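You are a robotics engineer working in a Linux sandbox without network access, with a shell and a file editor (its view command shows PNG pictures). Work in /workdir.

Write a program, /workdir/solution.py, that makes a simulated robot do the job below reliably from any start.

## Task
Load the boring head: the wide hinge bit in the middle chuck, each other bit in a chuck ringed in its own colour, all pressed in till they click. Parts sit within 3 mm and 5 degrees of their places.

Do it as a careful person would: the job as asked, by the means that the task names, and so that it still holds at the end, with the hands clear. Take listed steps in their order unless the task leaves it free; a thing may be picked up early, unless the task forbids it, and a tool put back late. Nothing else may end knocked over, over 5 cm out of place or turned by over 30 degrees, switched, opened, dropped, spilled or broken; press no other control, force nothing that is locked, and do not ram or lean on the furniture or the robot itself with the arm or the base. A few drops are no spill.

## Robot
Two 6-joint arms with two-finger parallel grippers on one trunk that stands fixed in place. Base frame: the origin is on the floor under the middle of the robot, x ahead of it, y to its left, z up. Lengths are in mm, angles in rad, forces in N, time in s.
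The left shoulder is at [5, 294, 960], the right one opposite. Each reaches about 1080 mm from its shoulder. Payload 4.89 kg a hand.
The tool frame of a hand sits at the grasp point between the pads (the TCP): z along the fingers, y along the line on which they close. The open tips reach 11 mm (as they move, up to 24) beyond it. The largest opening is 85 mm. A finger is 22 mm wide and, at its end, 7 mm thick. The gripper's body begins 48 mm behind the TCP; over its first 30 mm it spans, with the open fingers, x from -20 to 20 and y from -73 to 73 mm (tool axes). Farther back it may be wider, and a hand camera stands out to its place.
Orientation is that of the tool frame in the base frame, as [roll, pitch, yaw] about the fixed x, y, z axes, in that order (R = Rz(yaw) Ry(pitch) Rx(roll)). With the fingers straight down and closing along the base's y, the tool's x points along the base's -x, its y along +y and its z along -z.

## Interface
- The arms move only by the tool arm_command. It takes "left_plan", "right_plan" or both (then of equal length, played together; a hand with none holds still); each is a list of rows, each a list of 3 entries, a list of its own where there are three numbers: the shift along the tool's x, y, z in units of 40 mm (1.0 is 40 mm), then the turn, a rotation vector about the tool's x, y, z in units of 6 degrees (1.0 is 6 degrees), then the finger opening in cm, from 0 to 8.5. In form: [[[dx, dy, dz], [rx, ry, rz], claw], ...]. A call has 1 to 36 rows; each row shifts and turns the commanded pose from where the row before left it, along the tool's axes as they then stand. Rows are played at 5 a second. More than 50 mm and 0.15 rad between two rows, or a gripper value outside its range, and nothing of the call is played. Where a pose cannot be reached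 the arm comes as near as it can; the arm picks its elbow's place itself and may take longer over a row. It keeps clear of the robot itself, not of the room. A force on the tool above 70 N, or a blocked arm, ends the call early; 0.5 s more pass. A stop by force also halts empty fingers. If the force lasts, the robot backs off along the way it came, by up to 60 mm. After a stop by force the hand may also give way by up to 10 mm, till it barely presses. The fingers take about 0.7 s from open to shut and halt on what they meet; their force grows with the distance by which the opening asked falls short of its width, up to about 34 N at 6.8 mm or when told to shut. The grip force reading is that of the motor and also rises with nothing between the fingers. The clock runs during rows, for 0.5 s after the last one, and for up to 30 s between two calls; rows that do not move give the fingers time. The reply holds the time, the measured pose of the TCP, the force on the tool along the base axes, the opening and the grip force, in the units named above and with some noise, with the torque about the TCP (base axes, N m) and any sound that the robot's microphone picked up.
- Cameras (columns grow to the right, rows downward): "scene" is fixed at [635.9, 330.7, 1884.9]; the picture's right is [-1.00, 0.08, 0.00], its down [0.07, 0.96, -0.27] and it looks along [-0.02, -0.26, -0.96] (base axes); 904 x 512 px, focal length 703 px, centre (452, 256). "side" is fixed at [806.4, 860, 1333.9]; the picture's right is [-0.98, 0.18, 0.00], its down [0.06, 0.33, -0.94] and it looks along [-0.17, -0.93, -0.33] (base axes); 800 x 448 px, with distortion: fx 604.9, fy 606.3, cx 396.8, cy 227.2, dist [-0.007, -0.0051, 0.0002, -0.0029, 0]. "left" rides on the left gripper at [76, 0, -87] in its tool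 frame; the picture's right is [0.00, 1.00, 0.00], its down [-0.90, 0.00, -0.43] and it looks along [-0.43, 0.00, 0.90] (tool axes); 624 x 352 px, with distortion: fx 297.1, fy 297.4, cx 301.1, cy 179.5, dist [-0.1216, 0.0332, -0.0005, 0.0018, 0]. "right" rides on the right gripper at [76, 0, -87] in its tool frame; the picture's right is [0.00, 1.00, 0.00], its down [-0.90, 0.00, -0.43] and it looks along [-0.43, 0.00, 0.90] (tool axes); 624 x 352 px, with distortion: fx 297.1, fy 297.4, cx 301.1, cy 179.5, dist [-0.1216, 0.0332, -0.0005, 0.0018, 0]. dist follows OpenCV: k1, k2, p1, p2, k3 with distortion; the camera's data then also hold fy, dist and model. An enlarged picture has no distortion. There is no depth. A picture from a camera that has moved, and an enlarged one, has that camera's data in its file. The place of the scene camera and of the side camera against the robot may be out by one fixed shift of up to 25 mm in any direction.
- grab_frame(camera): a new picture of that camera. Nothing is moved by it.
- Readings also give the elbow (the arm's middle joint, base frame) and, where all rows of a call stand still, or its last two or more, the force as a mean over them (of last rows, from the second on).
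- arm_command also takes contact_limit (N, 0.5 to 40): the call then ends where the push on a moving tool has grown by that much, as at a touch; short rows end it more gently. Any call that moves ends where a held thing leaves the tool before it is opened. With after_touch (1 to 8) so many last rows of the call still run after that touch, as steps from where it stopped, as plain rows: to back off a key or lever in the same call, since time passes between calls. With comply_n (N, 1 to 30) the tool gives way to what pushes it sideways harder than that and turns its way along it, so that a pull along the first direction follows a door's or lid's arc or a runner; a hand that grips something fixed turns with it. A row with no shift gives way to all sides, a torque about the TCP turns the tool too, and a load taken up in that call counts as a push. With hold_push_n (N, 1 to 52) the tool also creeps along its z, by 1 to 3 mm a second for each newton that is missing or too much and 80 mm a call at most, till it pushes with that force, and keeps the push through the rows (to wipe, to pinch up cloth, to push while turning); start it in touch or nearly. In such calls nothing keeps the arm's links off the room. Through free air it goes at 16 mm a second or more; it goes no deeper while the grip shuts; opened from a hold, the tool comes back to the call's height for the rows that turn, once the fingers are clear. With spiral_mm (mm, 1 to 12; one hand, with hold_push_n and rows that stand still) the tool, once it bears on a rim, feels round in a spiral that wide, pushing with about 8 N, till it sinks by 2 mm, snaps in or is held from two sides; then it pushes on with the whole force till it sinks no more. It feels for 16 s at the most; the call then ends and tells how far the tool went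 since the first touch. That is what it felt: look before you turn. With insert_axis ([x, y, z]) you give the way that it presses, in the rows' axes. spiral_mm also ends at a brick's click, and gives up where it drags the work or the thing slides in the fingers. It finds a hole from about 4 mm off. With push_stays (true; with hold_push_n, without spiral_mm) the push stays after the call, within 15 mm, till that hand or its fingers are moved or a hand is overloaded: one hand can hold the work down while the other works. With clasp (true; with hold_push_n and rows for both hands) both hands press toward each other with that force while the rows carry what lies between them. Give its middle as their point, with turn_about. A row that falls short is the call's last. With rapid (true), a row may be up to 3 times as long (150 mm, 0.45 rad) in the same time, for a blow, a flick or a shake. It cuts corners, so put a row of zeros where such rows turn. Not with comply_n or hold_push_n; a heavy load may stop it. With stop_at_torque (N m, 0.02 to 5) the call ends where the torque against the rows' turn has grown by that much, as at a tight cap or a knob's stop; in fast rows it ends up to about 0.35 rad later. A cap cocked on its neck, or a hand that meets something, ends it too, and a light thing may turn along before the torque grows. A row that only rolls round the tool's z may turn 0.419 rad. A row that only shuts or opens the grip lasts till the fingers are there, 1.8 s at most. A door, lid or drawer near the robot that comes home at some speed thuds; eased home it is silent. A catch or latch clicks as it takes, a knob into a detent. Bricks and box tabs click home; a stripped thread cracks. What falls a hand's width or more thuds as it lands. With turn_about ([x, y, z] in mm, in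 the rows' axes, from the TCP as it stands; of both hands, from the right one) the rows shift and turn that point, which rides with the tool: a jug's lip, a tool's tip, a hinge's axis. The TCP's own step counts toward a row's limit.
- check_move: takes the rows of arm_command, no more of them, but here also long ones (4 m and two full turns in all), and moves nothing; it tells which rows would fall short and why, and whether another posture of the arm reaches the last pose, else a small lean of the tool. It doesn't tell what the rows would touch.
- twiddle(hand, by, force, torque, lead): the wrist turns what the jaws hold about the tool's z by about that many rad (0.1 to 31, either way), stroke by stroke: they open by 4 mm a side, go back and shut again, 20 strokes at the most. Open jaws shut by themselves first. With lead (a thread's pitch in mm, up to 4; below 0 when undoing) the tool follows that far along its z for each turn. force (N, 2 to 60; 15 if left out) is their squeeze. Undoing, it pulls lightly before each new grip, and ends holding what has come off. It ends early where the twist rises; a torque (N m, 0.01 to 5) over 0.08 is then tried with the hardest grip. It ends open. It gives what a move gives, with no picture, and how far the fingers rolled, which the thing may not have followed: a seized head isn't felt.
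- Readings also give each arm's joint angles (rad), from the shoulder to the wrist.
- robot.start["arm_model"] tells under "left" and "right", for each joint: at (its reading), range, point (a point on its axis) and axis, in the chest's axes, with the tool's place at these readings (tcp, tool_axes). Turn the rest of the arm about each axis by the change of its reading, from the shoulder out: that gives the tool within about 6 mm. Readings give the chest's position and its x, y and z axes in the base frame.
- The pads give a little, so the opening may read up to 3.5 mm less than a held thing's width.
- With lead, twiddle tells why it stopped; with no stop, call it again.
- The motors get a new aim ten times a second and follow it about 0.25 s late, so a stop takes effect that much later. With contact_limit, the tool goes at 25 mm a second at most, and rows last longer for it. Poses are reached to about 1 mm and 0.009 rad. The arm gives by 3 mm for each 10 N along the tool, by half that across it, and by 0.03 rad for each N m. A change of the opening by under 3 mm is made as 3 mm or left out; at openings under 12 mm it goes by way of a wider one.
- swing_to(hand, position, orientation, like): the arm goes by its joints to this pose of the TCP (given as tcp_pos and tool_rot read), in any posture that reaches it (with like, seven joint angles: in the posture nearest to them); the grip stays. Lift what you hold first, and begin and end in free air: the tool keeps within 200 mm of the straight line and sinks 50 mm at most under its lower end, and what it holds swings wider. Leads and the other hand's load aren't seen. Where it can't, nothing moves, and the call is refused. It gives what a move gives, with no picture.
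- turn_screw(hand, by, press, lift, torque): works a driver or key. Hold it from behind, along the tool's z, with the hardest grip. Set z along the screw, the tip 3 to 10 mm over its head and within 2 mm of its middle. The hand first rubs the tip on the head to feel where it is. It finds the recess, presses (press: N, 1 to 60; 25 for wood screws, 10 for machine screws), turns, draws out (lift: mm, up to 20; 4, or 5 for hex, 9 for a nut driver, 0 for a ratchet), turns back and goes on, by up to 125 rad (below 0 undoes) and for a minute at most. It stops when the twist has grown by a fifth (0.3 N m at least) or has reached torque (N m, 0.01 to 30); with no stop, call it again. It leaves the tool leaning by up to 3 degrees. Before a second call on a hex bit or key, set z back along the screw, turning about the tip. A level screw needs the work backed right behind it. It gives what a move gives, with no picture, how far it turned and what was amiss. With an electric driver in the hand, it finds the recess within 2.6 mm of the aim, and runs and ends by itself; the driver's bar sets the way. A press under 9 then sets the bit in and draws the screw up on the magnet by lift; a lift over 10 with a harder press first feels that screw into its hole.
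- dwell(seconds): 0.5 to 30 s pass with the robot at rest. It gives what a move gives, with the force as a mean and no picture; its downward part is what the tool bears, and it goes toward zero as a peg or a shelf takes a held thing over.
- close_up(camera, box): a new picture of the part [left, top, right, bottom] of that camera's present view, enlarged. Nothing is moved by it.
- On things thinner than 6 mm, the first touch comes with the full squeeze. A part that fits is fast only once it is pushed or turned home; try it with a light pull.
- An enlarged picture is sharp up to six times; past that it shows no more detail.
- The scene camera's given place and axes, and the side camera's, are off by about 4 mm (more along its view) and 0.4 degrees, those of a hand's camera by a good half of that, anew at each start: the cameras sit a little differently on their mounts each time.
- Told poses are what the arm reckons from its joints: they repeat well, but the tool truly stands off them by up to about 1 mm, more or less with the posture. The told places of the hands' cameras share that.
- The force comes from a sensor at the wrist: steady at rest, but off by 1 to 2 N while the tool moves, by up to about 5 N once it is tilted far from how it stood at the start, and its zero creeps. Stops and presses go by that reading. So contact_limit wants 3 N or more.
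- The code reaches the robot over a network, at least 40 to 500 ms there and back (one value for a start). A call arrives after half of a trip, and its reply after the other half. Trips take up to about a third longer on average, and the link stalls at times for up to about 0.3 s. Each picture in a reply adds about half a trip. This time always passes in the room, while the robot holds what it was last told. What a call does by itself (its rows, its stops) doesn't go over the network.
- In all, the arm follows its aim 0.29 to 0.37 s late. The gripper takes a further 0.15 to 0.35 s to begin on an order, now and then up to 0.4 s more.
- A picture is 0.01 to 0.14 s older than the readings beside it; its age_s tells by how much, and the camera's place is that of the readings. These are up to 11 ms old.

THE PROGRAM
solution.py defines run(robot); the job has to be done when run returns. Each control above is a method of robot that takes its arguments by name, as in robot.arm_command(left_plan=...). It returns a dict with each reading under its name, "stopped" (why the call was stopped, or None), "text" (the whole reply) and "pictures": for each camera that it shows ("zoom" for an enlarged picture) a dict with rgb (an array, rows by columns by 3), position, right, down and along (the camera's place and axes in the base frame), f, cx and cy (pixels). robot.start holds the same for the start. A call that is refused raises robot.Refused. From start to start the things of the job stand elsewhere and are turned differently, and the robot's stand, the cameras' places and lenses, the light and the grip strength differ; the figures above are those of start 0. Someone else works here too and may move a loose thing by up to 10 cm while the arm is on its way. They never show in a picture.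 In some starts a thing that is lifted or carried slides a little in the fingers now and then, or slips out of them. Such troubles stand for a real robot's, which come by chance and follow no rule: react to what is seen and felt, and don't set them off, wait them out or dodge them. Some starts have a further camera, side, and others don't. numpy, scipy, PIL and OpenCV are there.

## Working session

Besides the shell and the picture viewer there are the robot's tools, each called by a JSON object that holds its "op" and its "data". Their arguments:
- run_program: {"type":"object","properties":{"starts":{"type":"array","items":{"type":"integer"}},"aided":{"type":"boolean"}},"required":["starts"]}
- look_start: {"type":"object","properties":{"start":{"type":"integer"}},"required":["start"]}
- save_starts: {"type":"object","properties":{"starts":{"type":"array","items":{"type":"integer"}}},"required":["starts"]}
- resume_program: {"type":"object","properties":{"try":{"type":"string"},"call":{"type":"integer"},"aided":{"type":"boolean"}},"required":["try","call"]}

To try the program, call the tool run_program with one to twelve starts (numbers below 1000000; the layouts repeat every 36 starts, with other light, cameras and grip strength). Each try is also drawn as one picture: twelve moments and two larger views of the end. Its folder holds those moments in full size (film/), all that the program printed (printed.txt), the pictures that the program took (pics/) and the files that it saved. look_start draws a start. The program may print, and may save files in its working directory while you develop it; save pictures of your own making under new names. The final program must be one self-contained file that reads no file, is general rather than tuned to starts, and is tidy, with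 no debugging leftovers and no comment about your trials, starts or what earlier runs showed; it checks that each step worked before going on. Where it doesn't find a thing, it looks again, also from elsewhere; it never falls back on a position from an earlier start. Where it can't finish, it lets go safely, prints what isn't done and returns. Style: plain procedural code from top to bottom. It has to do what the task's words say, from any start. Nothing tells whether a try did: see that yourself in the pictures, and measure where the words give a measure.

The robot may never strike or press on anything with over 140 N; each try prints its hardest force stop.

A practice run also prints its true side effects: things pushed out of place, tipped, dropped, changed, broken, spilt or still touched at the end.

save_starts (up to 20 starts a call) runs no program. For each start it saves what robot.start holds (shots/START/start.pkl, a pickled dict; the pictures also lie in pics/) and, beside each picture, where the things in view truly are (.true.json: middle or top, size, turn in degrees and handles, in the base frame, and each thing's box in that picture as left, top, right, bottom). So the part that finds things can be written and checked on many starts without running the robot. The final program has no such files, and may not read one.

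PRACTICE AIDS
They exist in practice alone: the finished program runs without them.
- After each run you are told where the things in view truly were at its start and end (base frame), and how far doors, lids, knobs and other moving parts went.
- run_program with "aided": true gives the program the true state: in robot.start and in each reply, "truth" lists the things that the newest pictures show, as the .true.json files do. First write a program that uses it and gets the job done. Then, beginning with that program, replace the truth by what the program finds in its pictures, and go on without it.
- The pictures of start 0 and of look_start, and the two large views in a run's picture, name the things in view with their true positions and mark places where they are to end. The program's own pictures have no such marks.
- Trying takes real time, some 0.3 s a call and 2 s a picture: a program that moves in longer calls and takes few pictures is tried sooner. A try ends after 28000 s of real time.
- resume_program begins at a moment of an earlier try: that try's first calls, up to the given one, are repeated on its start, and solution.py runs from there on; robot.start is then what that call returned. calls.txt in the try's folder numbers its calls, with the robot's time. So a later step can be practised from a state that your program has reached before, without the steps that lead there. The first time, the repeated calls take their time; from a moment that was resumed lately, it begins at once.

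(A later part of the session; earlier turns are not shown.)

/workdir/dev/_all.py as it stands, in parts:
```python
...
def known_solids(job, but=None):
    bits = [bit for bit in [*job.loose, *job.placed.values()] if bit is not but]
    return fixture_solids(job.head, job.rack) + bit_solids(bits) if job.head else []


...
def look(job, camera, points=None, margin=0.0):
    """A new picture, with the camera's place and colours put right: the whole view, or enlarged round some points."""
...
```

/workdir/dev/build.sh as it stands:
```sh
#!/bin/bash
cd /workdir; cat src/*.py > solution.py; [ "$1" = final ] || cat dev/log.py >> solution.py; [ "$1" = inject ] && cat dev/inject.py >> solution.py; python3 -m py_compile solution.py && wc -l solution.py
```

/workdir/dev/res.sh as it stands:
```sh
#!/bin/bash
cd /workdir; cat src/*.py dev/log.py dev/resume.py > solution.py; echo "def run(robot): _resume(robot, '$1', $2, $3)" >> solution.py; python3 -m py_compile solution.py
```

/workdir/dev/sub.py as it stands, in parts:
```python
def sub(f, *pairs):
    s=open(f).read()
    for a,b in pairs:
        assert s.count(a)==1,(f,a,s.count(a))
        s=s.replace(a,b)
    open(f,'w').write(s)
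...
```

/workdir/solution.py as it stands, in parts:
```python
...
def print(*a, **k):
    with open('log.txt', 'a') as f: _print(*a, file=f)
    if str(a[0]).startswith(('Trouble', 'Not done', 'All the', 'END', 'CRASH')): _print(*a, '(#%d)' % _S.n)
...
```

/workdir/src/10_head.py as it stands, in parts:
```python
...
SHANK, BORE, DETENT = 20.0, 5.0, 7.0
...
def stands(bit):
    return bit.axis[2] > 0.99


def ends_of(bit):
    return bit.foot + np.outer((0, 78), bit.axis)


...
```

```bash
cd /workdir; cat src/50_move.py; cat dev/log.py dev/resume.py dev/inject2.py
```

```text
# ---------------------------------------------------------------- moving

def pose_of(job, hand):
    return np.array(job.now[hand + "_tcp_pos"]), Rotation.from_euler("xyz", job.now[hand + "_tool_rot"]).as_matrix()


def raised(pose, rise):
    return pose[0] + rise * UP, pose[1]


def backed(pose, back):
    return pose[0] - back * pose[1][:, 2], pose[1]


def in_room(held, pose):
    return make_bit(held.kind, pose[0] + pose[1] @ held.foot, pose[1] @ held.axis)


def in_tool(bit, pose):
    return make_bit(bit.kind, pose[1].T @ (bit.foot - pose[0]), pose[1].T @ bit.axis)


def play(job, poses, rest=1, **options):
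    """Move the working hand through these poses, a row for each, and let it rest for some more rows."""
    rows, (position, axes) = [], pose_of(job, job.hand)
    for next_position, next_axes in poses:
        rows.append((axes.T @ (next_position - position) / 40,
                     np.degrees(Rotation.from_matrix(axes.T @ next_axes).as_rotvec()) / 6))
        position, axes = next_position, next_axes
    rows += [(np.zeros(3), np.zeros(3))] * rest
    plan = [[step.tolist(), twist.tolist(), job.openings[job.hand] / 10] for step, twist in rows]
    for first in range(0, len(plan), 36):
        job.now = job.robot.arm_command(**{job.hand + "_plan": plan[first:first + 36]}, **options)
        job.clicked = job.clicked or "snap" in job.now["text"]
        if job.now["stopped"]:
            break
    return job.now["stopped"]


def glide(job, goal, step, **options):
    return play(job, line(pose_of(job, job.hand), goal, step), **options)


def nudge(job, steps, **options):
    position, axes = pose_of(job, job.hand)
    return play(job, [(position + shifted_by, axes) for shifted_by in np.cumsum(steps, 0)], **options)


def set_fingers(job, opening):
    job.openings[job.hand] = float(opening)
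    play(job, [], rest=4)


def finger_gap(job):
    return job.now[job.hand + "_gripper_width"]


def check_grip(job):
    if job.grip and finger_gap(job) < 3:
        job.grip = None
        raise RuntimeError("the bit is not in the fingers")


def force_on(job):
    return np.array(job.now[job.hand + "_force"])


def zero_force(job):
    play(job, [], rest=3)
    job.idle_force = force_on(job)


def bear_down(job, lowest, firmest):
    """Lower the hand in short steps, giving way sideways, till a click, this height or this force; then ease off."""
    aim = pose_of(job, job.hand)[0]
    for _ in range(20):
        position, axes = pose_of(job, job.hand)
        push = force_on(job) - job.idle_force
        if job.clicked or push[2] > firmest or position[2] < lowest + 1:
            break
        step = 0.3 * np.clip(push, -5, 5) * (1, 1, 0) - min(3.5, position[2] - lowest) * UP
        stopped = play(job, [(position + step, axes)], rest=3)
        aim = pose_of(job, job.hand)[0] if stopped else aim + step
        check_grip(job)
    position, axes = pose_of(job, job.hand)
    glide(job, (2 * position - aim, axes), 6)


def travel(job, goal, slide=0.0):
    """Take the working hand, with what it holds, to a pose by a way that is clear of the known things."""
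    balls = np.vstack([hand_balls(finger_gap(job)), hand_balls(job.openings[job.hand] or finger_gap(job))]
                      + ([held_balls(job.grip.held, slide)] if job.grip else []))
    for _ in range(2):
        trip = job, job.hand, pose_of(job, job.hand), goal, balls, known_solids(job)
        path = job.grip and low_route(*trip) or route(*trip)
        if path is None:
            raise RuntimeError("no clear way for the hand")
        stopped = play(job, path, rest=0)
        check_grip(job)
        if stopped:
            raise RuntimeError("the hand was stopped on its way: " + stopped)
        if length(pose_of(job, job.hand)[0] - goal[0]) < 5:
            return
    raise RuntimeError("the hand did not get where it was sent")


def park(job):
    if length(pose_of(job, job.hand)[0] - job.homes[job.hand][0]) > 10:
        travel(job, job.homes[job.hand])


def use_hand(job, hand):
    if hand != job.hand:
        park(job)
        job.hand = hand


# ---------------------------------------------------------------- looking

def moved_camera(pic, position, axes):
    return dict(pic, position=position + axes @ pic["position"],
                **{name: axes @ pic[name] for name in ("right", "down", "along")})


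def look(job, camera, points=None, margin=0.0):
    """A new picture, with the camera's place and colours put right: the whole view, or enlarged round some points."""
    view, offset = job.cameras[camera], job.offsets[camera]
    if camera in HANDS:
        pose = pose_of(job, camera)
        view, offset = moved_camera(view, *pose), pose[1] @ offset
    if points is None:
        pic = job.robot.grab_frame(camera=camera)["pictures"][camera]
    else:
        size = np.array(view["rgb"].shape[1::-1])
        pixels = project(view, points[:, None] - offset + margin * np.vstack([np.eye(3), -np.eye(3)])).reshape(-1, 2)
        half = size * np.clip((np.ptp(pixels, axis=0) / size).max() / 2, 1 / 11, 0.49)
        centre = np.clip((pixels.min(0) + pixels.max(0)) / 2, half, size - half)
        box = np.round(np.r_[centre - half, centre + half]).astype(int).tolist()
        pic = job.robot.close_up(camera=camera, box=box)["pictures"]["zoom"]
    return dict(pic, position=pic["position"] + offset, rgb=np.float32(pic["rgb"] * job.gains[camera]))


def balance(job, camera, pic, head):
    """Put a camera's colours right by its picture of the head. Returns that picture in the new colours."""
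    gains = white_gains(pic, head)
    job.gains[camera] = job.gains[camera] * gains
    return dict(pic, rgb=pic["rgb"] * gains)


def viewpoints(job, hand, point, distance):
    """Poses from which a hand's camera sees a point from above, the best first and each from elsewhere."""
    poses = [poses_holding(make_bit("red", np.array([-10.0, 0, distance]), make_grip("red", 50, slant, 0).held.axis),
                           make_bit("red", point, UP)) for slant in (5, 15, 30, 45)]
    positions, axes = (np.concatenate(part) for part in zip(*poses))
    merits = merit(job, hand, positions, axes, WIDEST, known_solids(job), 20)
    chosen = []
    for index in np.argsort(-merits):
        if merits[index] > -np.inf and all(length(positions[index] - other[0]) > 70 for other in chosen):
            chosen.append((positions[index], axes[index]))
    return chosen[:3]


# ======== practice logging (not part of the final program)
import time as _time, pickle as _pickle, traceback as _tb
np.set_printoptions(suppress=True, precision=1, linewidth=220)
_S = SimpleNamespace(job=None, truth=[], n=0, t0=_time.time())
_print = print
def print(*a, **k):
    with open('log.txt', 'a') as f: _print(*a, file=f)
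    if str(a[0]).startswith(('Trouble', 'Not done', 'All the', 'END', 'CRASH')): _print(*a, '(#%d)' % _S.n)
def _desc(R): return 'az%.0f/t%.0f' % (np.degrees(heading_of(R[:, 2])), np.degrees(np.arccos(np.clip(-R[2, 2], -1, 1))))
def _wrap(name, after=None, before=None):
    f = globals()[name]
    def g(*a, **k):
        if before: before(*a, **k)
        r = f(*a, **k)
        if after: after(r, *a, **k)
        return r
    globals()[name] = g
class _Robot:
    def __init__(s, r): s.r = r; s.start = r.start; s.Refused = r.Refused
    def __getattr__(s, n):
        f = getattr(s.r, n)
        def g(**k):
            r = f(**k); _S.n += 1
            if r.get('truth'): _S.truth = r['truth']
            return r
        return g
def _near(c):
    T = [t for t in _S.truth if 'bit' in t['name'] and 'block' not in t['name']]
    if not T: return ''
    t = min(T, key=lambda t: length(c - t['centre']))
    return 'TRUTH %s err %s tilt %s' % (t['name'][:5], c - t['centre'], t['tilt'])
def _dump(job):
    d = {k: v for k, v in job.__dict__.items() if k not in ('robot', 'now', 'cameras')}
    d['cameras'] = {c: dict(p, rgb=p['rgb'].shape) for c, p in job.cameras.items()}
    _pickle.dump(d, open('j%03d.pkl' % _S.n, 'wb'))
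def _load(robot, run, n):
    import glob
    d = _pickle.load(open(glob.glob('/workdir/runs/%s/j%03d.pkl' % (run, n))[0], 'rb')); _S.n = n
    d['cameras'] = {c: dict(p, rgb=np.zeros(p['rgb'], 'u1')) for c, p in d['cameras'].items()}
    return SimpleNamespace(robot=_Robot(robot), now=robot.start, **d)
def _play(r, job, poses, rest=1, **o):
    _dump(job)
    h = job.hand; p, R = pose_of(job, h); n = job.now
    extra = ' | '.join(l for l in n['text'].split('\n') if not l.startswith(('chest', 'left_', 'right_', 'time_s', 'left joints', 'right joints')))
    print('   #%d t%.0f %s rows %d at %s %s err %s F %s w %.1f/%.0f %s %s' % (_S.n, n['time_s'], h[0], len(poses), p, _desc(R), (p - poses[-1][0]) if poses else '', np.array(n[h + '_force']), n[h + '_gripper_width'], n[h + '_finger_force'], ','.join(o), extra.replace('; the commanded pose is now the measured one', '').replace('; the commanded pose now lies on the row\'s line, as far along as the tool got', '')), flush=True)
def _look(r, job, camera, *a, **k):
    r['n'] = _S.n; _dump(job)
    _pickle.dump(dict(r, rgb=cv2.imencode('.png', np.uint8(r['rgb'].clip(0, 255)))[1], truth=_S.truth, pose=pose_of(job, job.hand), hand=job.hand, gap=finger_gap(job)), open('p%03d.pkl' % _S.n, 'wb'))
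def _save(pic, pts, tag, old=None):
    im = np.uint8(pic['rgb'].clip(0, 255))
    for P, col in ((old, (0, 120, 255)), (pts, (0, 255, 0))):
        if P is not None:
            for u in project(pic, P):
                if np.abs(u).max() < 5000: cv2.circle(im, np.round(u * 16).astype(int).tolist(), 10, col, -1, cv2.LINE_AA, 4)
    cv2.putText(im, '%d %s' % (pic['n'], tag), (3, 14), 0, .5, (255, 0, 255), 1, cv2.LINE_AA)
    cv2.imwrite('f%03d.jpg' % pic['n'], im[..., ::-1])
def _fit_bit(r, pic, bit, twists, solids, *k):
    b, sh = r; pics = [pic]; e = pics[0]['position']
    _pickle.dump((bit, twists, solids, k, b, sh), open('b%03d.pkl' % pics[0]['n'], 'wb'))
    print('   fit #%d %s share %.2f foot %s moved %s turned %.1f head %.0f slope %.1f %s' % (pics[0]['n'], b.kind, sh, b.foot, b.foot - bit.foot, np.degrees(np.arccos(min(1, b.axis @ bit.axis))), np.degrees(heading_of(b.axis)), np.degrees(np.arcsin(np.clip(b.axis[2],-1,1))), _near(b.foot + 39.3 * b.axis)))
    if _S.__dict__.get('best', (0, 0))[0] == pic['n'] and _S.best[1] > sh: return
    _S.best = pic['n'], sh
    _save(pics[0], bit_outline(b.kind, b.foot, b.axis, e)[0], '%s %.2f' % (b.kind, sh), bit_outline(b.kind, bit.foot, bit.axis, e)[0][::4])
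def _fit_head(r, pic, *a):
    pics = [pic]
    print('   head #%d' % pics[0]['n'], r[0][0], '%.2f share %.2f' % (np.degrees(r[0][1]), r[1]))
    _save(pics[0], circles(row_of(*r[0], 7, 32), BORE)[0], 'head %.2f' % r[1])
def _plan(r, job, bit, *a):
    if r and bit.__dict__.get('kind') and (len(a) and not _S.__dict__.get('quiet')):
        print('PLAN %s w%.0f axis %s pick %s %.1f total %.1f' % (r.hand, r.grip.width, r.grip.held.axis, _desc(r.pick.pose[1]), r.pick.merit, r.merit), 'to %s h%.0f' % (r.target.foot, np.degrees(heading_of(r.target.axis))) if hasattr(r, 'target') else '')
def _quiet(*a): _S.quiet = True
def _loud(r, *a): _S.quiet = False; _plan(r, *a)
_wrap('play', _play); _wrap('look', _look); _wrap('fit_bit', _fit_bit); _wrap('fit_head', _fit_head)
_wrap('plan_loading', _plan); _wrap('plan_shifting', _loud, _quiet)
_wrap('fit_fingers', lambda r, pic, pose, w: print('   fingers #%d' % pic['n'], pose[1].T @ (pose[0] - r[0]), '%.2f' % r[1]))
_wrap('survey_head', lambda r, job: print('HEAD', job.head, job.rings, job.offsets, {k: np.round(100 * v) for k, v in job.gains.items()}))
_wrap('survey_rack', lambda r, job: print('RACK', job.rack, [(b.kind, b.foot) for b in job.loose]))
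_wrap('fit_rack', lambda r, pic, rack, filled: (print('   rack #%d' % pic['n'], r[0][0], '%.2f share %.2f' % (np.degrees(r[0][1]), r[1]), ''.join('x' if f else 'o' for f in filled), [t['centre'] for t in _S.truth if 'block' in t['name']]), _save(pic, circles(row_of(*r[0], 7, 46), BORE)[0], 'rack %.2f' % r[1])))
_wrap('load', before=lambda job, c: print('LOAD', c, 'call', _S.n, 'real %.0f' % (_time.time() - _S.t0)))
_wrap('search_lying', lambda r, *a: print('   lying', [(round(s, 2), b.foot) for s, b in r]))
_run = run
def run(robot):
    try: _run(_Robot(robot))
    except Exception: print('CRASH', _tb.format_exc())
    print('END calls', _S.n, 'real %.0f' % (_time.time() - _S.t0))

# ---- resume with the state of an earlier run
def _resume(robot, name, n, chucks):
    job = _load(robot, name, n); job.__dict__.setdefault('leeway', 0); job.rack, job.loose, job.blocked = None, [], []
    try:
        for chuck in chucks:
            job.patience, job.leeway = 14, 0
            while job.patience > 0 and not job.grip and not attempt(job, load, chuck):
                attempt(job, free_hand)
                job.patience, job.leeway = job.patience - 1, min(job.leeway + 1.5, 3)
        attempt(job, park)
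    except Exception: print('CRASH', _tb.format_exc())
    print('END done', job.done, 'real %.0f' % (_time.time() - _S.t0))


# ---- injected drops along the low route, or over the tray
import os as _os
_no = int(_os.getcwd().split('start')[-1]) if 'start' in _os.getcwd() else 0
_rng = np.random.default_rng(_no)
_S.left = {'hinge': 3, 'black': 1, 'red': 0}
_travel = travel
def travel(job, goal, slide=0.0):
    kind = job.grip.held.kind if job.grip else None
    if slide and length(pose_of(job, job.hand)[0] - goal[0]) > 40 and _S.left[kind] > 0 and len(job.done) >= 4:
        _S.left[kind] -= 1
        balls = np.vstack([hand_balls(finger_gap(job)), held_balls(job.grip.held, slide)])
        path = low_route(job, job.hand, pose_of(job, job.hand), goal, balls, known_solids(job))
        if path:
            tray = job.head[0] + (99, -71, 0)
            far = [length((ends_of(in_room(job.grip.held, p)).mean(0) - tray)[:2]) for p in path]
            k = int(np.argmin(far) + _rng.integers(-1, 3)) if min(far) < 75 else int(_rng.integers(2, len(path) - 2))
            play(job, path[:k], rest=1)
            if kind != 'hinge':
                p, R = pose_of(job, job.hand); b = in_room(job.grip.held, (p, R))
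                _travel(job, (p + np.r_[(tray - b.foot)[:2] + _rng.normal(0, 12, 2), bench_of(job) + 70 - b.foot[2]], R))
            print('Trouble INJECTED at row %d of %d' % (k, len(path)), kind, ends_of(in_room(job.grip.held, pose_of(job, job.hand))).mean(0), 'tray %.0f' % min(far))
            job.openings[job.hand] = job.grip.width + 8; play(job, [], rest=5); set_fingers(job, 0)
            check_grip(job)
    return _travel(job, goal, slide)
```

```bash
cd /workdir; cat src/60_job.py
```

```text
def find_head(job):
    """Find the head roughly with a fixed camera."""
    for camera in [name for name in ("scene", "side", "scene") if name in job.cameras]:
        score, *head = search_head(look(job, camera), np.array([750.0, 0, 0]), 400, BENCH_GUESS)
        if score > 0.7:
            return tuple(head)
    raise RuntimeError("the boring head is not to be seen")


def measure_head(job, hand):
    """Put a hand's camera right by the hand's own fingers, and measure the head with it."""
    use_hand(job, hand)
    job.openings[hand] = WIDEST
    for viewpoint in viewpoints(job, hand, job.head[0], 150):
        travel(job, viewpoint)
        pic, pose = look(job, hand), pose_of(job, hand)
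        position, share = fit_fingers(pic, pose, WIDEST)
        if share > 0.6:
            job.offsets[hand] = job.offsets[hand] + pose[1].T @ (pose[0] - position)
            pic = look(job, hand, row_of(*job.head, 2, 200), 45)
            score, *head = search_head(pic, job.head[0], 150, bench_of(job))
            (middle, heading), share = fit_head(pic, head, 5)
            if score > 0.7 and share > 0.5:
                outward = level(heading) * np.sign(level(heading) @ (job.head[0] - job.bases["right"]))
                return middle, outward, balance(job, hand, pic, (middle, heading))
    raise RuntimeError("the chucks are not to be seen from the %s hand" % hand)


def survey_head(job):
    """Measure the head, read its rings, put the scene camera right by it, and see where the bench ends."""
    for hand in HANDS[::-1]:
        job.hand = hand
        park(job)
    job.head = find_head(job)
    pic = look(job, "scene", row_of(*job.head, 2, 200), 25)
    seen, _ = fit_head(pic, job.head, 12)
    balance(job, "scene", pic, seen)
    middles, ways, pics = zip(*(measure_head(job, hand) for hand in HANDS))
    job.head = np.mean(middles, 0), heading_of(np.mean(ways, 0))
    job.offsets["scene"] = job.offsets["scene"] + job.head[0] - seen[0]
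    job.rings = [ring_paint(pics[0], chuck) for chuck in row_of(*job.head, CHUCKS, CHUCK_PITCH)]
    job.rings[CHUCKS // 2] = "hinge"
    park(job)
    job.outline = bench_outline(look(job, "scene"), job.head, known_solids(job))


def bench_of(job):
    return job.head[0][2] - CHUCK_HEIGHT


def supports(job):
    """The heights of the bench, the rack and the head's case."""
    return bench_of(job) + np.array([0, RACK_HEIGHT, CHUCK_HEIGHT - CHUCK_LENGTH])


def cameras_over_bench(job):
    """Bring one camera after another to bear on the bench, and yield it with the square that it is to search."""
    park(job)
    yield "scene", job.head[0], 380
    for along, across in ((0, 1), (1, 1), (-1, 1), (1, 0), (0, -1), (1, -1), (-1, -1), (2, 1)):
        point = job.head[0] + 130 * along * level(job.head[1]) + 90 * across * level(job.head[1] + np.pi / 2) - 60 * UP
        hand = min(HANDS, key=lambda hand: length(point - job.bases[hand]))
        for viewpoint in viewpoints(job, hand, point, 200)[:1]:
            use_hand(job, hand)
            job.openings[hand] = WIDEST
            travel(job, viewpoint)
            yield hand, point, 200


def survey_rack(job):
    """Find the rack and the bits that stand in it."""
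    for camera, middle, half in cameras_over_bench(job):
        score, rack, _ = search_rack(look(job, camera), middle, half, bench_of(job))
        if score > 0.5:
            pic = look(job, camera, row_of(*rack, 2, 300), 45)
            score, rack, kinds = search_rack(pic, rack[0], 170, bench_of(job))
            rack, share = fit_rack(pic, rack, kinds)
            if score > 0.6 and share > 0.35:
                job.rack = rack
                job.loose = [make_bit(kind, slot - SHANK * UP, UP)
                             for kind, slot in zip(kinds, row_of(*rack, SLOTS, SLOT_PITCH)) if kind]
                return
    raise RuntimeError("the rack is not to be seen")


def misses_near(job, bit):
    return sum(length(bit.foot - place) < 20 for place in job.misses)


def find_stray(job, kind):
    """Find a bit that lies, leans or stands on the bench, the rack or the head. Places of misses count for less."""
    fixtures, solids, (bench, rack_top, case_top) = fixture_solids(job.head, job.rack), known_solids(job), supports(job)
    squares = [grid(job.rack[0], 250, bench), grid(job.rack[0], 170, rack_top), grid(job.head[0], 130, case_top)]
    for camera, middle, half in cameras_over_bench(job):
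        pic, guesses, found = look(job, camera), [], []
        for points in [grid(middle, half, bench)] + squares:
            guesses += search_lying(pic, kind, points, solids, 4)
            guesses += [search_standing(pic, kind, points, solids)] if kind != "hinge" else []
        for lean in LEANS:
            guesses += search_lying(pic, kind, grid(job.head[0], 240, bench), solids, 3, lean)
        guesses = [(score - doubt_about(bit, fixtures, solids), bit) for score, bit in guesses]
        for score, bit in sorted(guesses, key=lambda guess: -guess[0]):
            if score > max([0.3] + [best - 0.7 for best, _ in found]):
                bit, share = fit_loose(look(job, camera, ends_of(bit), 30), bit, solids)
                if share > LEAST_SHARE:
                    found.append((score + share - 0.12 * misses_near(job, bit), bit))
        worth, bit = max(found, key=lambda entry: entry[0], default=(0, None))
        if worth > 1.2:
            job.loose.append(bit)
            return bit
    job.patience -= 6
    raise RuntimeError("no %s bit is to be seen" % kind)


def bore_seen(job, chuck):
    """Whether the scene camera sees into a chuck's bore."""
    points = grid(row_of(*job.head, CHUCKS, CHUCK_PITCH)[chuck], 20, job.head[0][2])
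    return bore_response(look(job, "scene"), points)[length(points - points[20, 20]) < 3].max() > 0.6


def choose_bit(job, chuck):
    """The bit for a chuck: one that has fallen into it, else the nearest in the rack, else one from elsewhere."""
    kind = job.rings[chuck]
    if job.rack is None or kind == "hinge":
        survey_rack(job)
        fallen = make_bit(kind, seat_of(job, kind, chuck).foot + DETENT * UP, UP)
        if not misses_near(job, fallen) and not bore_seen(job, chuck):
            job.loose.append(fallen)
            return fallen
    bits = [bit for bit in job.loose if bit.kind == kind]
    if bits:
        return min(bits, key=lambda bit: (misses_near(job, bit), length(bit.foot - job.bases["right"])))
    if kind != "hinge" and all(bit.kind != "hinge" for bit in job.loose):
        # The hinge bit has the same stem: it is found first, so that it is not taken for a dowel bit.
        attempt(job, find_stray, "hinge")
    return find_stray(job, kind)


def measure_loose(job, bit):
    """See from close by just where a loose bit is. Returns whether it was seen."""
    solids, guesses = known_solids(job, bit), [bit]
    mouth = np.r_[bit.foot[:2], job.head[0][2] - 4]
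    pic = look(job, job.hand, ends_of(bit), 25 if stands(bit) and bit.foot[2] < mouth[2] - SHANK else 45)
    if bit.foot[2] > mouth[2] - SHANK and stands(bit):
        guesses += [make_bit(bit.kind, mouth, unit(UP + 0.22 * level(heading))) for heading in compass(6)]
    if not stands(bit):
        support = min(supports(job), key=lambda height: abs(height + 7 - ends_of(bit)[:, 2].min()))
        guesses += [search_lying(pic, bit.kind, grid(ends_of(bit).mean(0), 80, support), solids, 1)[0][1]]
    seen, share = max((fit_loose(pic, guess, solids) for guess in guesses), key=lambda fit: fit[1])
    if share < LEAST_SHARE or bit.kind not in ("hinge", bit_paint(pic, seen, solids)):
        return False
    bit.foot, bit.axis = seen.foot, seen.axis
    return True


def measure_grip(job, wary):
    """See how the bit has slid or turned in the fingers.

    One view tells its distance badly, so if wary, a turn is believed only where it fits much better.
    """
    pose = pose_of(job, job.hand)
    bit, closing = in_room(job.grip.held, pose), pose[1][:, 1]
    pic = look(job, job.hand, ends_of(bit), 35)
    pivot = (pose[0] + 16 * pose[1][:, 2] - bit.foot) @ bit.axis
    across = np.cross(closing, bit.axis)
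    slides = [shift(6 * bit.axis), shift(closing), swing(across, 1)]
    slid, slid_share = seen, share = fit_bit(pic, bit, slides, [], pivot)
    for degrees in (0, -12, 12, -24, 24, -36, 36, -48, 48):
        for slide in (0, 10, 20, 30, -10):
            if share < 0.6 or degrees == slide == 0:
                axis = turn(np.radians(degrees) * closing) @ bit.axis
                guess = make_bit(bit.kind, bit.foot + pivot * bit.axis - (pivot + slide) * axis, axis)
                turned, better = fit_bit(pic, guess, slides + [shift(4 * across), swing(closing, 7)], [], pivot + slide)
                marked = length(turned.foot - slid.foot) > 4.5 or length(turned.axis - slid.axis) > np.radians(3)
                if better > max(share, slid_share + wary * (0.12 if marked else 0.2)):
                    seen, share = turned, better
    if share < LEAST_SHARE:
        raise RuntimeError("the %s bit is not to be seen in the fingers" % bit.kind)
    job.grip.held = in_tool(seen, pose)


def seen_in_chuck(job, seat, proud):
    """Whether the hand's camera shows the bit upright in its chuck, about this far from home."""
    bit = make_bit(seat.kind, seat.foot + proud * UP, UP)
    ahead, left = level(0.0), level(np.pi / 2)
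    twists = [shift(2 * ahead), shift(2 * left), shift(4 * UP), swing(ahead, 2), swing(left, 2)]
    seen, share = fit_bit(look(job, job.hand, ends_of(bit), 25), bit, twists, known_solids(job), SHANK)
    return share > LEAST_SHARE and length((seen.foot - seat.foot)[:2]) < 6 and seen.foot[2] - seat.foot[2] < SHANK - 3


# ---------------------------------------------------------------- handling the bits

def pick(job, bit, plan):
    """Look at a bit from close by, take it with the planned hand and grip, and lift it."""
    use_hand(job, plan.hand)
    job.openings[job.hand] = min(plan.pick.opening + 25, WIDEST)
    position, axes = plan.pick.pose
    back = np.clip((bench_of(job) + 125 - position[2]) / -axes[2, 2], 45, 110)
    travel(job, within_reach(job, job.hand, backed(plan.pick.pose, back)))
    if not measure_loose(job, bit):
        job.misses.append(bit.foot)
        job.blocked.append(plan.pick.pose)
        raise RuntimeError("the %s bit is not where it was" % bit.kind)
    hold = best_hold(job, job.hand, plan.grip, bit, known_solids(job, bit), lift_for(bit))
    if hold.merit == -np.inf:
        raise RuntimeError("the %s bit cannot be taken as planned" % bit.kind)
    job.openings[job.hand] = hold.opening
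    travel(job, backed(hold.pose, 45))
    if glide(job, hold.pose, 6, contact_limit=6) and length(pose_of(job, job.hand)[0] - hold.pose[0]) > 2:
        job.blocked.append(hold.pose)
        raise RuntimeError("the fingers met something on their way to the bit")
    job.grip = SimpleNamespace(held=in_tool(bit, pose_of(job, job.hand)), width=plan.grip.width, origin=bit)
    job.loose = [other for other in job.loose if other is not bit]
    set_fingers(job, 0)
    if abs(finger_gap(job) - job.grip.width) > 3.5:
        job.blocked.append(hold.pose)
        let_go(job, hold.opening)
        raise RuntimeError("the fingers did not close on the %s bit" % bit.kind)
    glide(job, raised(pose_of(job, job.hand), lift_for(bit)), 8)
    check_grip(job)


def let_go(job, opening):
    job.grip = None
    set_fingers(job, opening)
    glide(job, backed(pose_of(job, job.hand), 45), 12)


def lay_down(job, targets):
    """Lower the held bit at the best of these places till it is felt to rest. Returns the bit as it is left."""
    start = pose_of(job, job.hand)
    for gap in (0, 10, 25):
        holds = [best_hold(job, job.hand, job.grip, make_bit(target.kind, target.foot + gap * UP, target.axis),
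                           known_solids(job), lift_for(target)) for target in targets]
        hold, target = max(zip(holds, targets), key=lambda pair: pair[0].merit, default=(None, None))
        if hold and hold.merit > -np.inf:
            travel(job, raised(hold.pose, lift_for(target)))
            if not glide(job, raised(hold.pose, -8 - gap), 2, contact_limit=3):
                travel(job, start)
                raise RuntimeError("nothing was felt under the bit")
            let_go(job, hold.opening)
            job.loose.append(target)
            return target
    raise RuntimeError("there is no place to lay the bit down")


def depth_in(job, seat):
    return seat.foot[2] + SHANK - in_room(job.grip.held, pose_of(job, job.hand)).foot[2]


def seating_hold(job, seat):
    hold = best_hold(job, job.hand, job.grip, seat, known_solids(job), SHANK + HOVER)
    if hold.merit == -np.inf:
        raise RuntimeError("the chuck cannot be reached with the bit as it is held")
    return hold


def tap_for_bore(job, seat, hold):
    """From just over the chuck, dip the shank at one spot after another till it goes in. Returns whether it did.

    The first spot is where the last such bit went in from this hand, since the camera's error stays the same.
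    """
    ways = level(heading_of(hold.pose[1][:, 1]) + np.array([np.pi / 2, 0]))
    key, last, lift = (job.hand, seat.kind == "hinge"), np.zeros(2), []
    for spot in TAPS + job.aims.get(key, 0):
        nudge(job, lift + [(spot - last) @ ways, np.zeros(3)] + [-DIP / 3 * UP] * 3, rest=3)
        check_grip(job)
        reached = ways @ (pose_of(job, job.hand)[0] - hold.pose[0])
        if depth_in(job, seat) > 3.5:
            job.aims[key] = np.clip(reached, -2.5, 2.5)
            return True
        last, lift = spot + (reached - spot) / 4, [DIP / 2 * UP] * 2
    return False


def enter_chuck(job, seat):
    """Bring the held bit over its chuck and its shank into the bore, as far as the detent. Held askew, it may jam."""
    for firmest, wary in ((7, True), (12, True), (12, False), (16, False), (16, False)):
        travel(job, raised(seating_hold(job, seat).pose, SHANK + HOVER), SLIDE)
        measure_grip(job, wary)
        hold = seating_hold(job, seat)
        if length(pose_of(job, job.hand)[0] - raised(hold.pose, SHANK + HOVER)[0]) > 6:
            travel(job, raised(hold.pose, SHANK + HOVER - 8))
        met = glide(job, raised(hold.pose, SHANK + 3), 4, contact_limit=5)
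        check_grip(job)
        zero_force(job)
        job.clicked = False
        if not met and tap_for_bore(job, seat, hold):
            bear_down(job, hold.pose[0][2] + 8, firmest)
            if job.clicked or depth_in(job, seat) > 7 and seen_in_chuck(job, seat, SHANK - depth_in(job, seat)):
                return hold
        glide(job, raised(pose_of(job, job.hand), depth_in(job, seat) + HOVER), 8)
    raise RuntimeError("the bit did not go into its chuck")


def press_dowel(job, hold):
    """Press with the bit in the fingers; if it slides, the pads come to bear on its collar."""
    for firmest in (36, 44, 52):
        bear_down(job, hold.pose[0][2] - 25, firmest)
        if job.clicked:
            break
        set_fingers(job, hold.opening)
        zero_force(job)
        set_fingers(job, 0)
    let_go(job, hold.opening)


def press_hinge(job, seat, hold):
    """Leave the bit standing in the bore and press on its disc, a fingertip on each side of the spur."""
    job.grip = None
    set_fingers(job, hold.opening)
    axes = hold.pose[1]
    home = ends_of(seat)[1] - axes @ (9.5, 0, tip_reach(13) - 1), axes
    glide(job, raised(pose_of(job, job.hand), home[0][2] + 22 - pose_of(job, job.hand)[0][2]), 8)
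    set_fingers(job, 13)
    for firmest in (36, 44, 52):
        glide(job, raised(home, 14), 6)
        zero_force(job)
        bear_down(job, home[0][2] - 5, firmest)
        glide(job, raised(home, 20), 8)
        if job.clicked:
            break
    job.openings[job.hand] = 60.0
    glide(job, backed(pose_of(job, job.hand), 30), 12)


def seat_bit(job, chuck):
    """Put the held bit in a chuck, press it till it clicks, let go, and see that it stands there."""
    seat = seat_of(job, job.grip.held.kind, chuck)
    hold = enter_chuck(job, seat)
    if seat.kind == "hinge":
        press_hinge(job, seat, hold)
    else:
        press_dowel(job, hold)
    if not (seen_in_chuck(job, seat, 0) or job.clicked):
        raise RuntimeError("the %s bit is not in its chuck" % seat.kind)
    job.placed[chuck] = seat
    if job.clicked:
        job.done.add(chuck)


def places_for(job, bit):
    return free_places(look(job, "scene"), bit, job.head, known_solids(job, bit))


def load(job, chuck):
    """Take a bit of the right kind to a chuck. One that lies badly is first laid down where it can be taken well."""
    bit = choose_bit(job, chuck)
    options = loading_options(job, bit, chuck)
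    plan = plan_loading(job, bit, options, known_solids(job, bit))
    for _ in range(3):
        if plan and (stands(bit) or plan.merit > -11):
            break
        park(job)
        shifting = plan_shifting(job, bit, options, places_for(job, bit))
        if shifting is None or plan and plan.merit > shifting.merit + 2:
            break
        pick(job, bit, shifting)
        bit = lay_down(job, [shifting.target])
        plan = plan_loading(job, bit, options, known_solids(job, bit))
    if plan is None:
        job.misses.append(bit.foot)
        job.patience -= 3
        raise RuntimeError("there is no way to take the %s bit" % bit.kind)
    pick(job, bit, plan)
    seat_bit(job, chuck)


def put_back(job):
    """Return the held bit to where it was taken; if it is held too badly for that, lay it on bare bench."""
    glide(job, raised(pose_of(job, job.hand), 25), 8)
    origin = job.grip.origin
    returnable = best_hold(job, job.hand, job.grip, origin, known_solids(job), lift_for(origin)).merit > -np.inf
    lay_down(job, [origin] if returnable else places_for(job, origin))


def free_hand(job):
    """After trouble: set down what the hand holds, draw the hand clear, and forget where the loose things were."""
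    if job.grip is None:
        glide(job, backed(pose_of(job, job.hand), 45), 12)
    elif not attempt(job, put_back) and job.grip:
        pose = pose_of(job, job.hand)
        glide(job, raised(pose, bench_of(job) - pose[0][2]), 4, contact_limit=3)
        let_go(job, min(job.grip.width + 8, WIDEST))
    attempt(job, park)
    job.rack, job.loose = None, []


def start_job(robot):
    start = robot.start
    job = SimpleNamespace(robot=robot, now=start, hand="left", grip=None, clicked=False, idle_force=np.zeros(3),
                          head=None, rings=[], outline=None, rack=None, loose=[], misses=[], blocked=[], placed={},
                          done=set(), aims={}, patience=0, leeway=0, homes={}, bases={}, openings={})
    job.cameras = dict(start["pictures"])
    job.offsets = {camera: np.zeros(3) for camera in job.cameras}
    job.gains = {camera: np.ones(3) for camera in job.cameras}
    for hand in HANDS:
        position, axes = pose_of(job, hand)
        job.cameras[hand] = moved_camera(job.cameras[hand], -axes.T @ position, axes.T)
        job.bases[hand] = np.add(start["chest position"], start["arm_model"][hand]["point"][0])
        job.homes[hand] = job.bases[hand] * (1, 1.07, 1) + (340, 0, 300), np.diag([-1.0, 1.0, -1.0])
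        job.openings[hand] = WIDEST
    return job


def attempt(job, step, *arguments):
    """Run a step. Returns whether it went without trouble."""
    try:
        step(job, *arguments)
        return True
    except (RuntimeError, job.robot.Refused) as trouble:
        print("Trouble:", trouble)
        return False


def run(robot):
    job = start_job(robot)
    if any(attempt(job, survey_head) for _ in range(2)):
        # From the far end, so that the hand never leans over a loaded bit, and the wide bit last.
        for chuck in (6, 5, 4, 2, 1, 0, 3):
            job.patience, job.leeway = 14, 0
            while job.patience > 0 and not job.grip and not attempt(job, load, chuck):
                attempt(job, free_hand)
                job.patience, job.leeway = job.patience - 1, min(job.leeway + 1.5, 3)
    attempt(job, park)
    missing = sorted(set(range(CHUCKS)) - job.done)
    print("Not done: no bit has clicked into chucks %s." % missing if missing else "All the bits have clicked in.")
```

```bash
cd /workdir; cat dev/sub.py; python3 - <<'E'
import sys; sys.path.insert(0,'dev')
from sub import sub
sub('src/60_job.py', ('''    """See from close by just where a loose bit is. Returns whether it was seen."""
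    solids, guesses = known_solids(job, bit), [bit]
    mouth = np.r_[bit.foot[:2], job.head[0][2] - 4]
    pic = look(job, job.hand, ends_of(bit), 25 if stands(bit) and bit.foot[2] < mouth[2] - SHANK else 45)
    if bit.foot[2] > mouth[2] - SHANK and stands(bit):
        guesses +=''','''    """See from close by just where a loose bit is; one in a chuck may lean in its mouth. Returns whether it is seen."""
    solids, guesses = known_solids(job, bit), [bit]
    in_chuck = stands(bit) and bit.foot[2] > job.head[0][2] - SHANK
    pic = look(job, job.hand, ends_of(bit), 25 if stands(bit) and not in_chuck else 45)
    if in_chuck:
        mouth = np.r_[bit.foot[:2], job.head[0][2] - 4]
        guesses +='''))
E
awk 'length>120{print FILENAME": "FNR": "length}' src/*.py; ls runs | tail -30; for s in 348 354 192; do grep -n "Trouble\|LOAD\|END" runs/048_start$s/log.txt | cut -c1-170 | head -40; echo; done
```

```text
def sub(f, *pairs):
    s=open(f).read()
    for a,b in pairs:
        assert s.count(a)==1,(f,a,s.count(a))
        s=s.replace(a,b)
    open(f,'w').write(s)
def between(f,a,b,new):
    s=open(f).read(); i=s.index(a); j=s.index(b,i) if b else len(s)
    open(f,'w').write(s[:i]+new+s[j:])
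046_start181
046_start182
046_start183
046_start184
046_start185
046_start186
046_start187
046_start188
046_start189
046_start190
047_start191
047_start192
047_start193
047_start194
047_start195
047_start196
047_start197
047_start198
047_start199
047_start320
047_start321
047_start322
048_start192
048_start324
048_start327
048_start333
048_start345
048_start348
048_start354
048_start357
13:LOAD 6 call 13 real 47
44:LOAD 5 call 42 real 129
70:LOAD 4 call 65 real 191
96:LOAD 2 call 88 real 244
122:LOAD 1 call 111 real 302
131:Trouble: no clear way for the hand
138:LOAD 1 call 124 real 351
169:LOAD 0 call 153 real 442
195:LOAD 3 call 176 real 527
247:Trouble INJECTED at row 6 of 24 hinge [859.9 177.6 989.6] tray 122
250:Trouble: the bit is not in the fingers
253:LOAD 3 call 205 real 690
577:Trouble: the hinge bit is not where it was
580:LOAD 3 call 311 real 1169
901:Trouble: the hinge bit is not where it was
904:LOAD 3 call 416 real 1593
1702:Trouble: the hinge bit is not where it was
1705:LOAD 3 call 675 real 2319
2499:Trouble: no hinge bit is to be seen
2502:LOAD 3 call 932 real 2924
2545:Trouble: the hinge bit is not where it was
2548:LOAD 3 call 947 real 2966
3327:Trouble: no hinge bit is to be seen
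3331:END calls 1199 real 3535

13:LOAD 6 call 13 real 47
42:LOAD 5 call 40 real 120
70:LOAD 4 call 65 real 189
95:LOAD 2 call 87 real 239
121:LOAD 1 call 110 real 292
130:Trouble: no clear way for the hand
137:LOAD 1 call 123 real 351
170:LOAD 0 call 154 real 452
196:LOAD 3 call 177 real 526
244:Trouble INJECTED at row 19 of 32 hinge [ 738.8   22.9 1026.8] tray 122
247:Trouble: the bit is not in the fingers
250:LOAD 3 call 205 real 670
298:Trouble INJECTED at row 19 of 25 hinge [ 792.8   52.6 1051.3] tray 122
301:Trouble: the bit is not in the fingers
304:LOAD 3 call 233 real 862
337:Trouble INJECTED at row 21 of 24 hinge [ 820.9   28.1 1062.3] tray 122
340:Trouble: the bit is not in the fingers
343:LOAD 3 call 250 real 1005
349:Trouble: the hinge bit is not where it was
352:LOAD 3 call 257 real 1042
1149:Trouble: no hinge bit is to be seen
1152:LOAD 3 call 514 real 1886
1937:Trouble: no hinge bit is to be seen
1941:END calls 767 real 2526

13:LOAD 6 call 13 real 39
53:LOAD 5 call 51 real 138
79:LOAD 4 call 74 real 203
105:LOAD 2 call 97 real 253
131:LOAD 1 call 120 real 314
141:Trouble INJECTED at row 16 of 22 black [ 829.9  -76.8 1008.6] tray 134
144:Trouble: the bit is not in the fingers
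147:LOAD 1 call 132 real 357
183:Trouble: the fingers did not close on the black bit
186:LOAD 1 call 149 real 446
222:Trouble: the fingers did not close on the black bit
225:LOAD 1 call 166 real 536
261:Trouble: the fingers did not close on the black bit
264:LOAD 1 call 183 real 617
370:LOAD 0 call 223 real 790
395:LOAD 3 call 245 real 852
443:Trouble INJECTED at row 15 of 25 hinge [ 778.8   15.1 1059.4] tray 98
446:Trouble: the bit is not in the fingers
449:LOAD 3 call 274 real 1062
476:Trouble: the fingers met something on their way to the bit
479:LOAD 3 call 286 real 1195
504:Trouble: the hinge bit is not where it was
507:LOAD 3 call 296 real 1319
556:Trouble: the hinge bit is not where it was
559:LOAD 3 call 314 real 1433
653:Trouble: the hinge bit is not where it was
656:LOAD 3 call 347 real 1577
753:Trouble: the hinge bit is not where it was
756:LOAD 3 call 381 real 1713
853:Trouble: the hinge bit is not where it was
856:LOAD 3 call 415 real 1837
1707:Trouble: no hinge bit is to be seen
1711:END calls 691 real 2503
```

```bash
cd /workdir; ls runs/048_start354/j25*.pkl runs/048_start348/j20*.pkl; sed -n 336,350p runs/048_start354/log.txt | cut -c1-200; dev/res.sh 048_start354 250 "[3]"; tail -3 runs/048_start354/calls.txt; sed -n 248,253p runs/048_start354/calls.txt
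```

```text
runs/048_start348/j200.pkl
runs/048_start348/j201.pkl
runs/048_start348/j202.pkl
runs/048_start348/j203.pkl
runs/048_start348/j204.pkl
runs/048_start348/j205.pkl
runs/048_start348/j206.pkl
runs/048_start348/j207.pkl
runs/048_start348/j208.pkl
runs/048_start348/j209.pkl
runs/048_start354/j250.pkl
runs/048_start354/j251.pkl
runs/048_start354/j252.pkl
runs/048_start354/j253.pkl
runs/048_start354/j254.pkl
runs/048_start354/j255.pkl
runs/048_start354/j256.pkl
runs/048_start354/j257.pkl
runs/048_start354/j258.pkl
runs/048_start354/j259.pkl
   #246 t597 l rows 21 at [ 815.1   25.1 1105.8] az25/t30 err [ 0.4  0.9 -0. ] F [-1.6 -1.  -0.9] w 34.1/37  
Trouble INJECTED at row 21 of 24 hinge [ 820.9   28.1 1062.3] tray 122
   #247 t599 l rows 0 at [ 815.1   25.1 1105.9] az25/t30 err  F [-1.6 -0.7  0. ] w 42.9/0  
   #248 t601 l rows 0 at [ 815.1   25.1 1106. ] az25/t30 err  F [-1.8 -0.9 -0.2] w 0.0/30  
Trouble: the bit is not in the fingers
   #249 t603 l rows 4 at [ 794.6   15.5 1145.8] az25/t30 err [-0.3 -0.2  0.7] F [-1.1 -0.8 -0.4] w 0.0/29  
   #250 t608 l rows 25 at [ 400.  450. 1259.] az-18/t0 err [-0.1  0.4 -0.8] F [-1.6 -0.1 -0.4] w 0.0/30  
LOAD 3 call 250 real 1005
   rack #252 [802.6 152.7 929.3] 41.89 share 0.82 ooooooo []
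RACK (array([802.6, 152.7, 929.3]), np.float64(0.7311494975248617)) []
PLAN left w35 axis [-0.3  0.  -0.9] pick az15/t20 -2.9 total -6.1 
   #254 t623 l rows 28 at [ 827.    29.3 1022.2] az16/t20 err [-1.  -0.1 -2.1] F [-1.9 -0.9 -0.3] w 75.7/0  
   fit #255 hinge share 0.27 foot [812.1  25.3 973.3] moved [-8.5 -2.2  0. ] turned 0.0 head 0 slope 90.0 TRUTH hinge err [-16.9  -4.7  -7.4] tilt 14
Trouble: the hinge bit is not where it was
   #256 t625 l rows 4 at [ 811.1   25.  1063.9] az16/t20 err [-1.1 -0.2 -0.6] F [-1.5 -0.9 -0.5] w 74.1/0  
765 1203.2 s close_up
766 1205.2 s arm_command
767 1210.4 s arm_command
248 601.1 s arm_command
249 602.8 s arm_command
250 608.5 s arm_command
251 608.6 s grab_frame
252 611.1 s close_up
253 611.9 s grab_frame
```

{"op": "resume_program", "data": {"try": "048_start354", "call": 250, "aided": true}}

```text
start 354: the program ran to its end; ended at 673 s after 34 calls; force stops 0; side effects: none; picture: runs/049_start354/film.png
truly, at the start (base frame, mm): red dowel bit middle [836.0, 183.0, 949.0], turned -48.0 degrees; black dowel bit middle [734.0, 91.0, 949.0], turned -48.0 degrees; red dowel bit middle [802.0, 152.0, 949.0], turned -48.0 degrees; hinge bit middle [910.0, 305.0, 912.0], turned 140.0 degrees; red dowel bit middle [700.0, 60.0, 949.0], turned -48.0 degrees; black dowel bit middle [870.0, 214.0, 949.0], turned -48.0 degrees; red dowel bit middle [768.0, 122.0, 949.0], turned -48.0 degrees; bit block middle [802.0, 152.0, 915.0], turned -138.0 degrees
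truly, at the end (base frame, mm): red dowel bit middle [752.0, -39.0, 1007.0], turned -6.0 degrees; black dowel bit middle [865.0, 74.0, 1007.0], turned -11.0 degrees; red dowel bit middle [798.0, 6.0, 1007.0], turned -57.0 degrees; hinge bit middle [820.0, 28.0, 1006.0], turned 36.0 degrees; red dowel bit middle [888.0, 96.0, 1007.0], turned -39.0 degrees; black dowel bit middle [775.0, -17.0, 1007.0], turned -62.0 degrees; red dowel bit middle [843.0, 51.0, 1007.0], turned -7.0 degrees
END done {0, 1, 2, 3, 4, 5, 6} real 643 (#284)
```

```bash
cd /workdir; dev/res.sh 048_start348 205 "[3]"
```

```text
(no output)
```

{"op": "resume_program", "data": {"try": "048_start348", "call": 205, "aided": true}}

```text
start 348: the program ran to its end; ended at 647 s after 63 calls; force stops 0; side effects: none; picture: runs/050_start348/film.png
truly, at the start (base frame, mm): red dowel bit middle [772.0, 129.0, 949.0], turned -50.0 degrees; black dowel bit middle [666.0, 41.0, 949.0], turned -50.0 degrees; red dowel bit middle [737.0, 100.0, 949.0], turned -50.0 degrees; hinge bit middle [819.0, 228.0, 912.0], turned 63.0 degrees; red dowel bit middle [631.0, 11.0, 949.0], turned -50.0 degrees; black dowel bit middle [807.0, 159.0, 949.0], turned -50.0 degrees; red dowel bit middle [701.0, 70.0, 949.0], turned -50.0 degrees; bit block middle [737.0, 100.0, 915.0], turned -140.0 degrees
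truly, at the end (base frame, mm): red dowel bit middle [752.0, -40.0, 1007.0], turned -11.0 degrees; black dowel bit middle [866.0, 73.0, 1007.0], turned -11.0 degrees; red dowel bit middle [798.0, 6.0, 1007.0], turned -55.0 degrees; hinge bit middle [820.0, 28.0, 1006.0], turned 100.0 degrees; red dowel bit middle [888.0, 96.0, 1007.0], turned -34.0 degrees; black dowel bit middle [775.0, -17.0, 1007.0], turned 52.0 degrees; red dowel bit middle [843.0, 51.0, 1007.0], turned -4.0 degrees
END done {0, 1, 2, 3, 4, 5, 6} real 599 (#268)
```

```bash
cd /workdir; dev/build.sh final; cp solution.py dev/final_v51.py; rm -rf dev/src_v51; cp -r src dev/src_v51; python3 -m pyflakes solution.py 2>&1 | head; grep -n "^$" solution.py | wc -l; python3 - <<'E'
import ast,re
s=open('/workdir/solution.py').read()
t=ast.parse(s)
names=[n.name for n in t.body if isinstance(n,ast.FunctionDef)]
for n in t.body:
    if isinstance(n,ast.Assign):
        for x in ast.walk(n.targets[0]):
            if isinstance(x,ast.Name): names.append(x.id)
print([n for n in names if len(re.findall(r'\b%s\b'%n,s))<2])
E
```

```text
1475 solution.py
python3.13: No module named pyflakes
308
['run']
```

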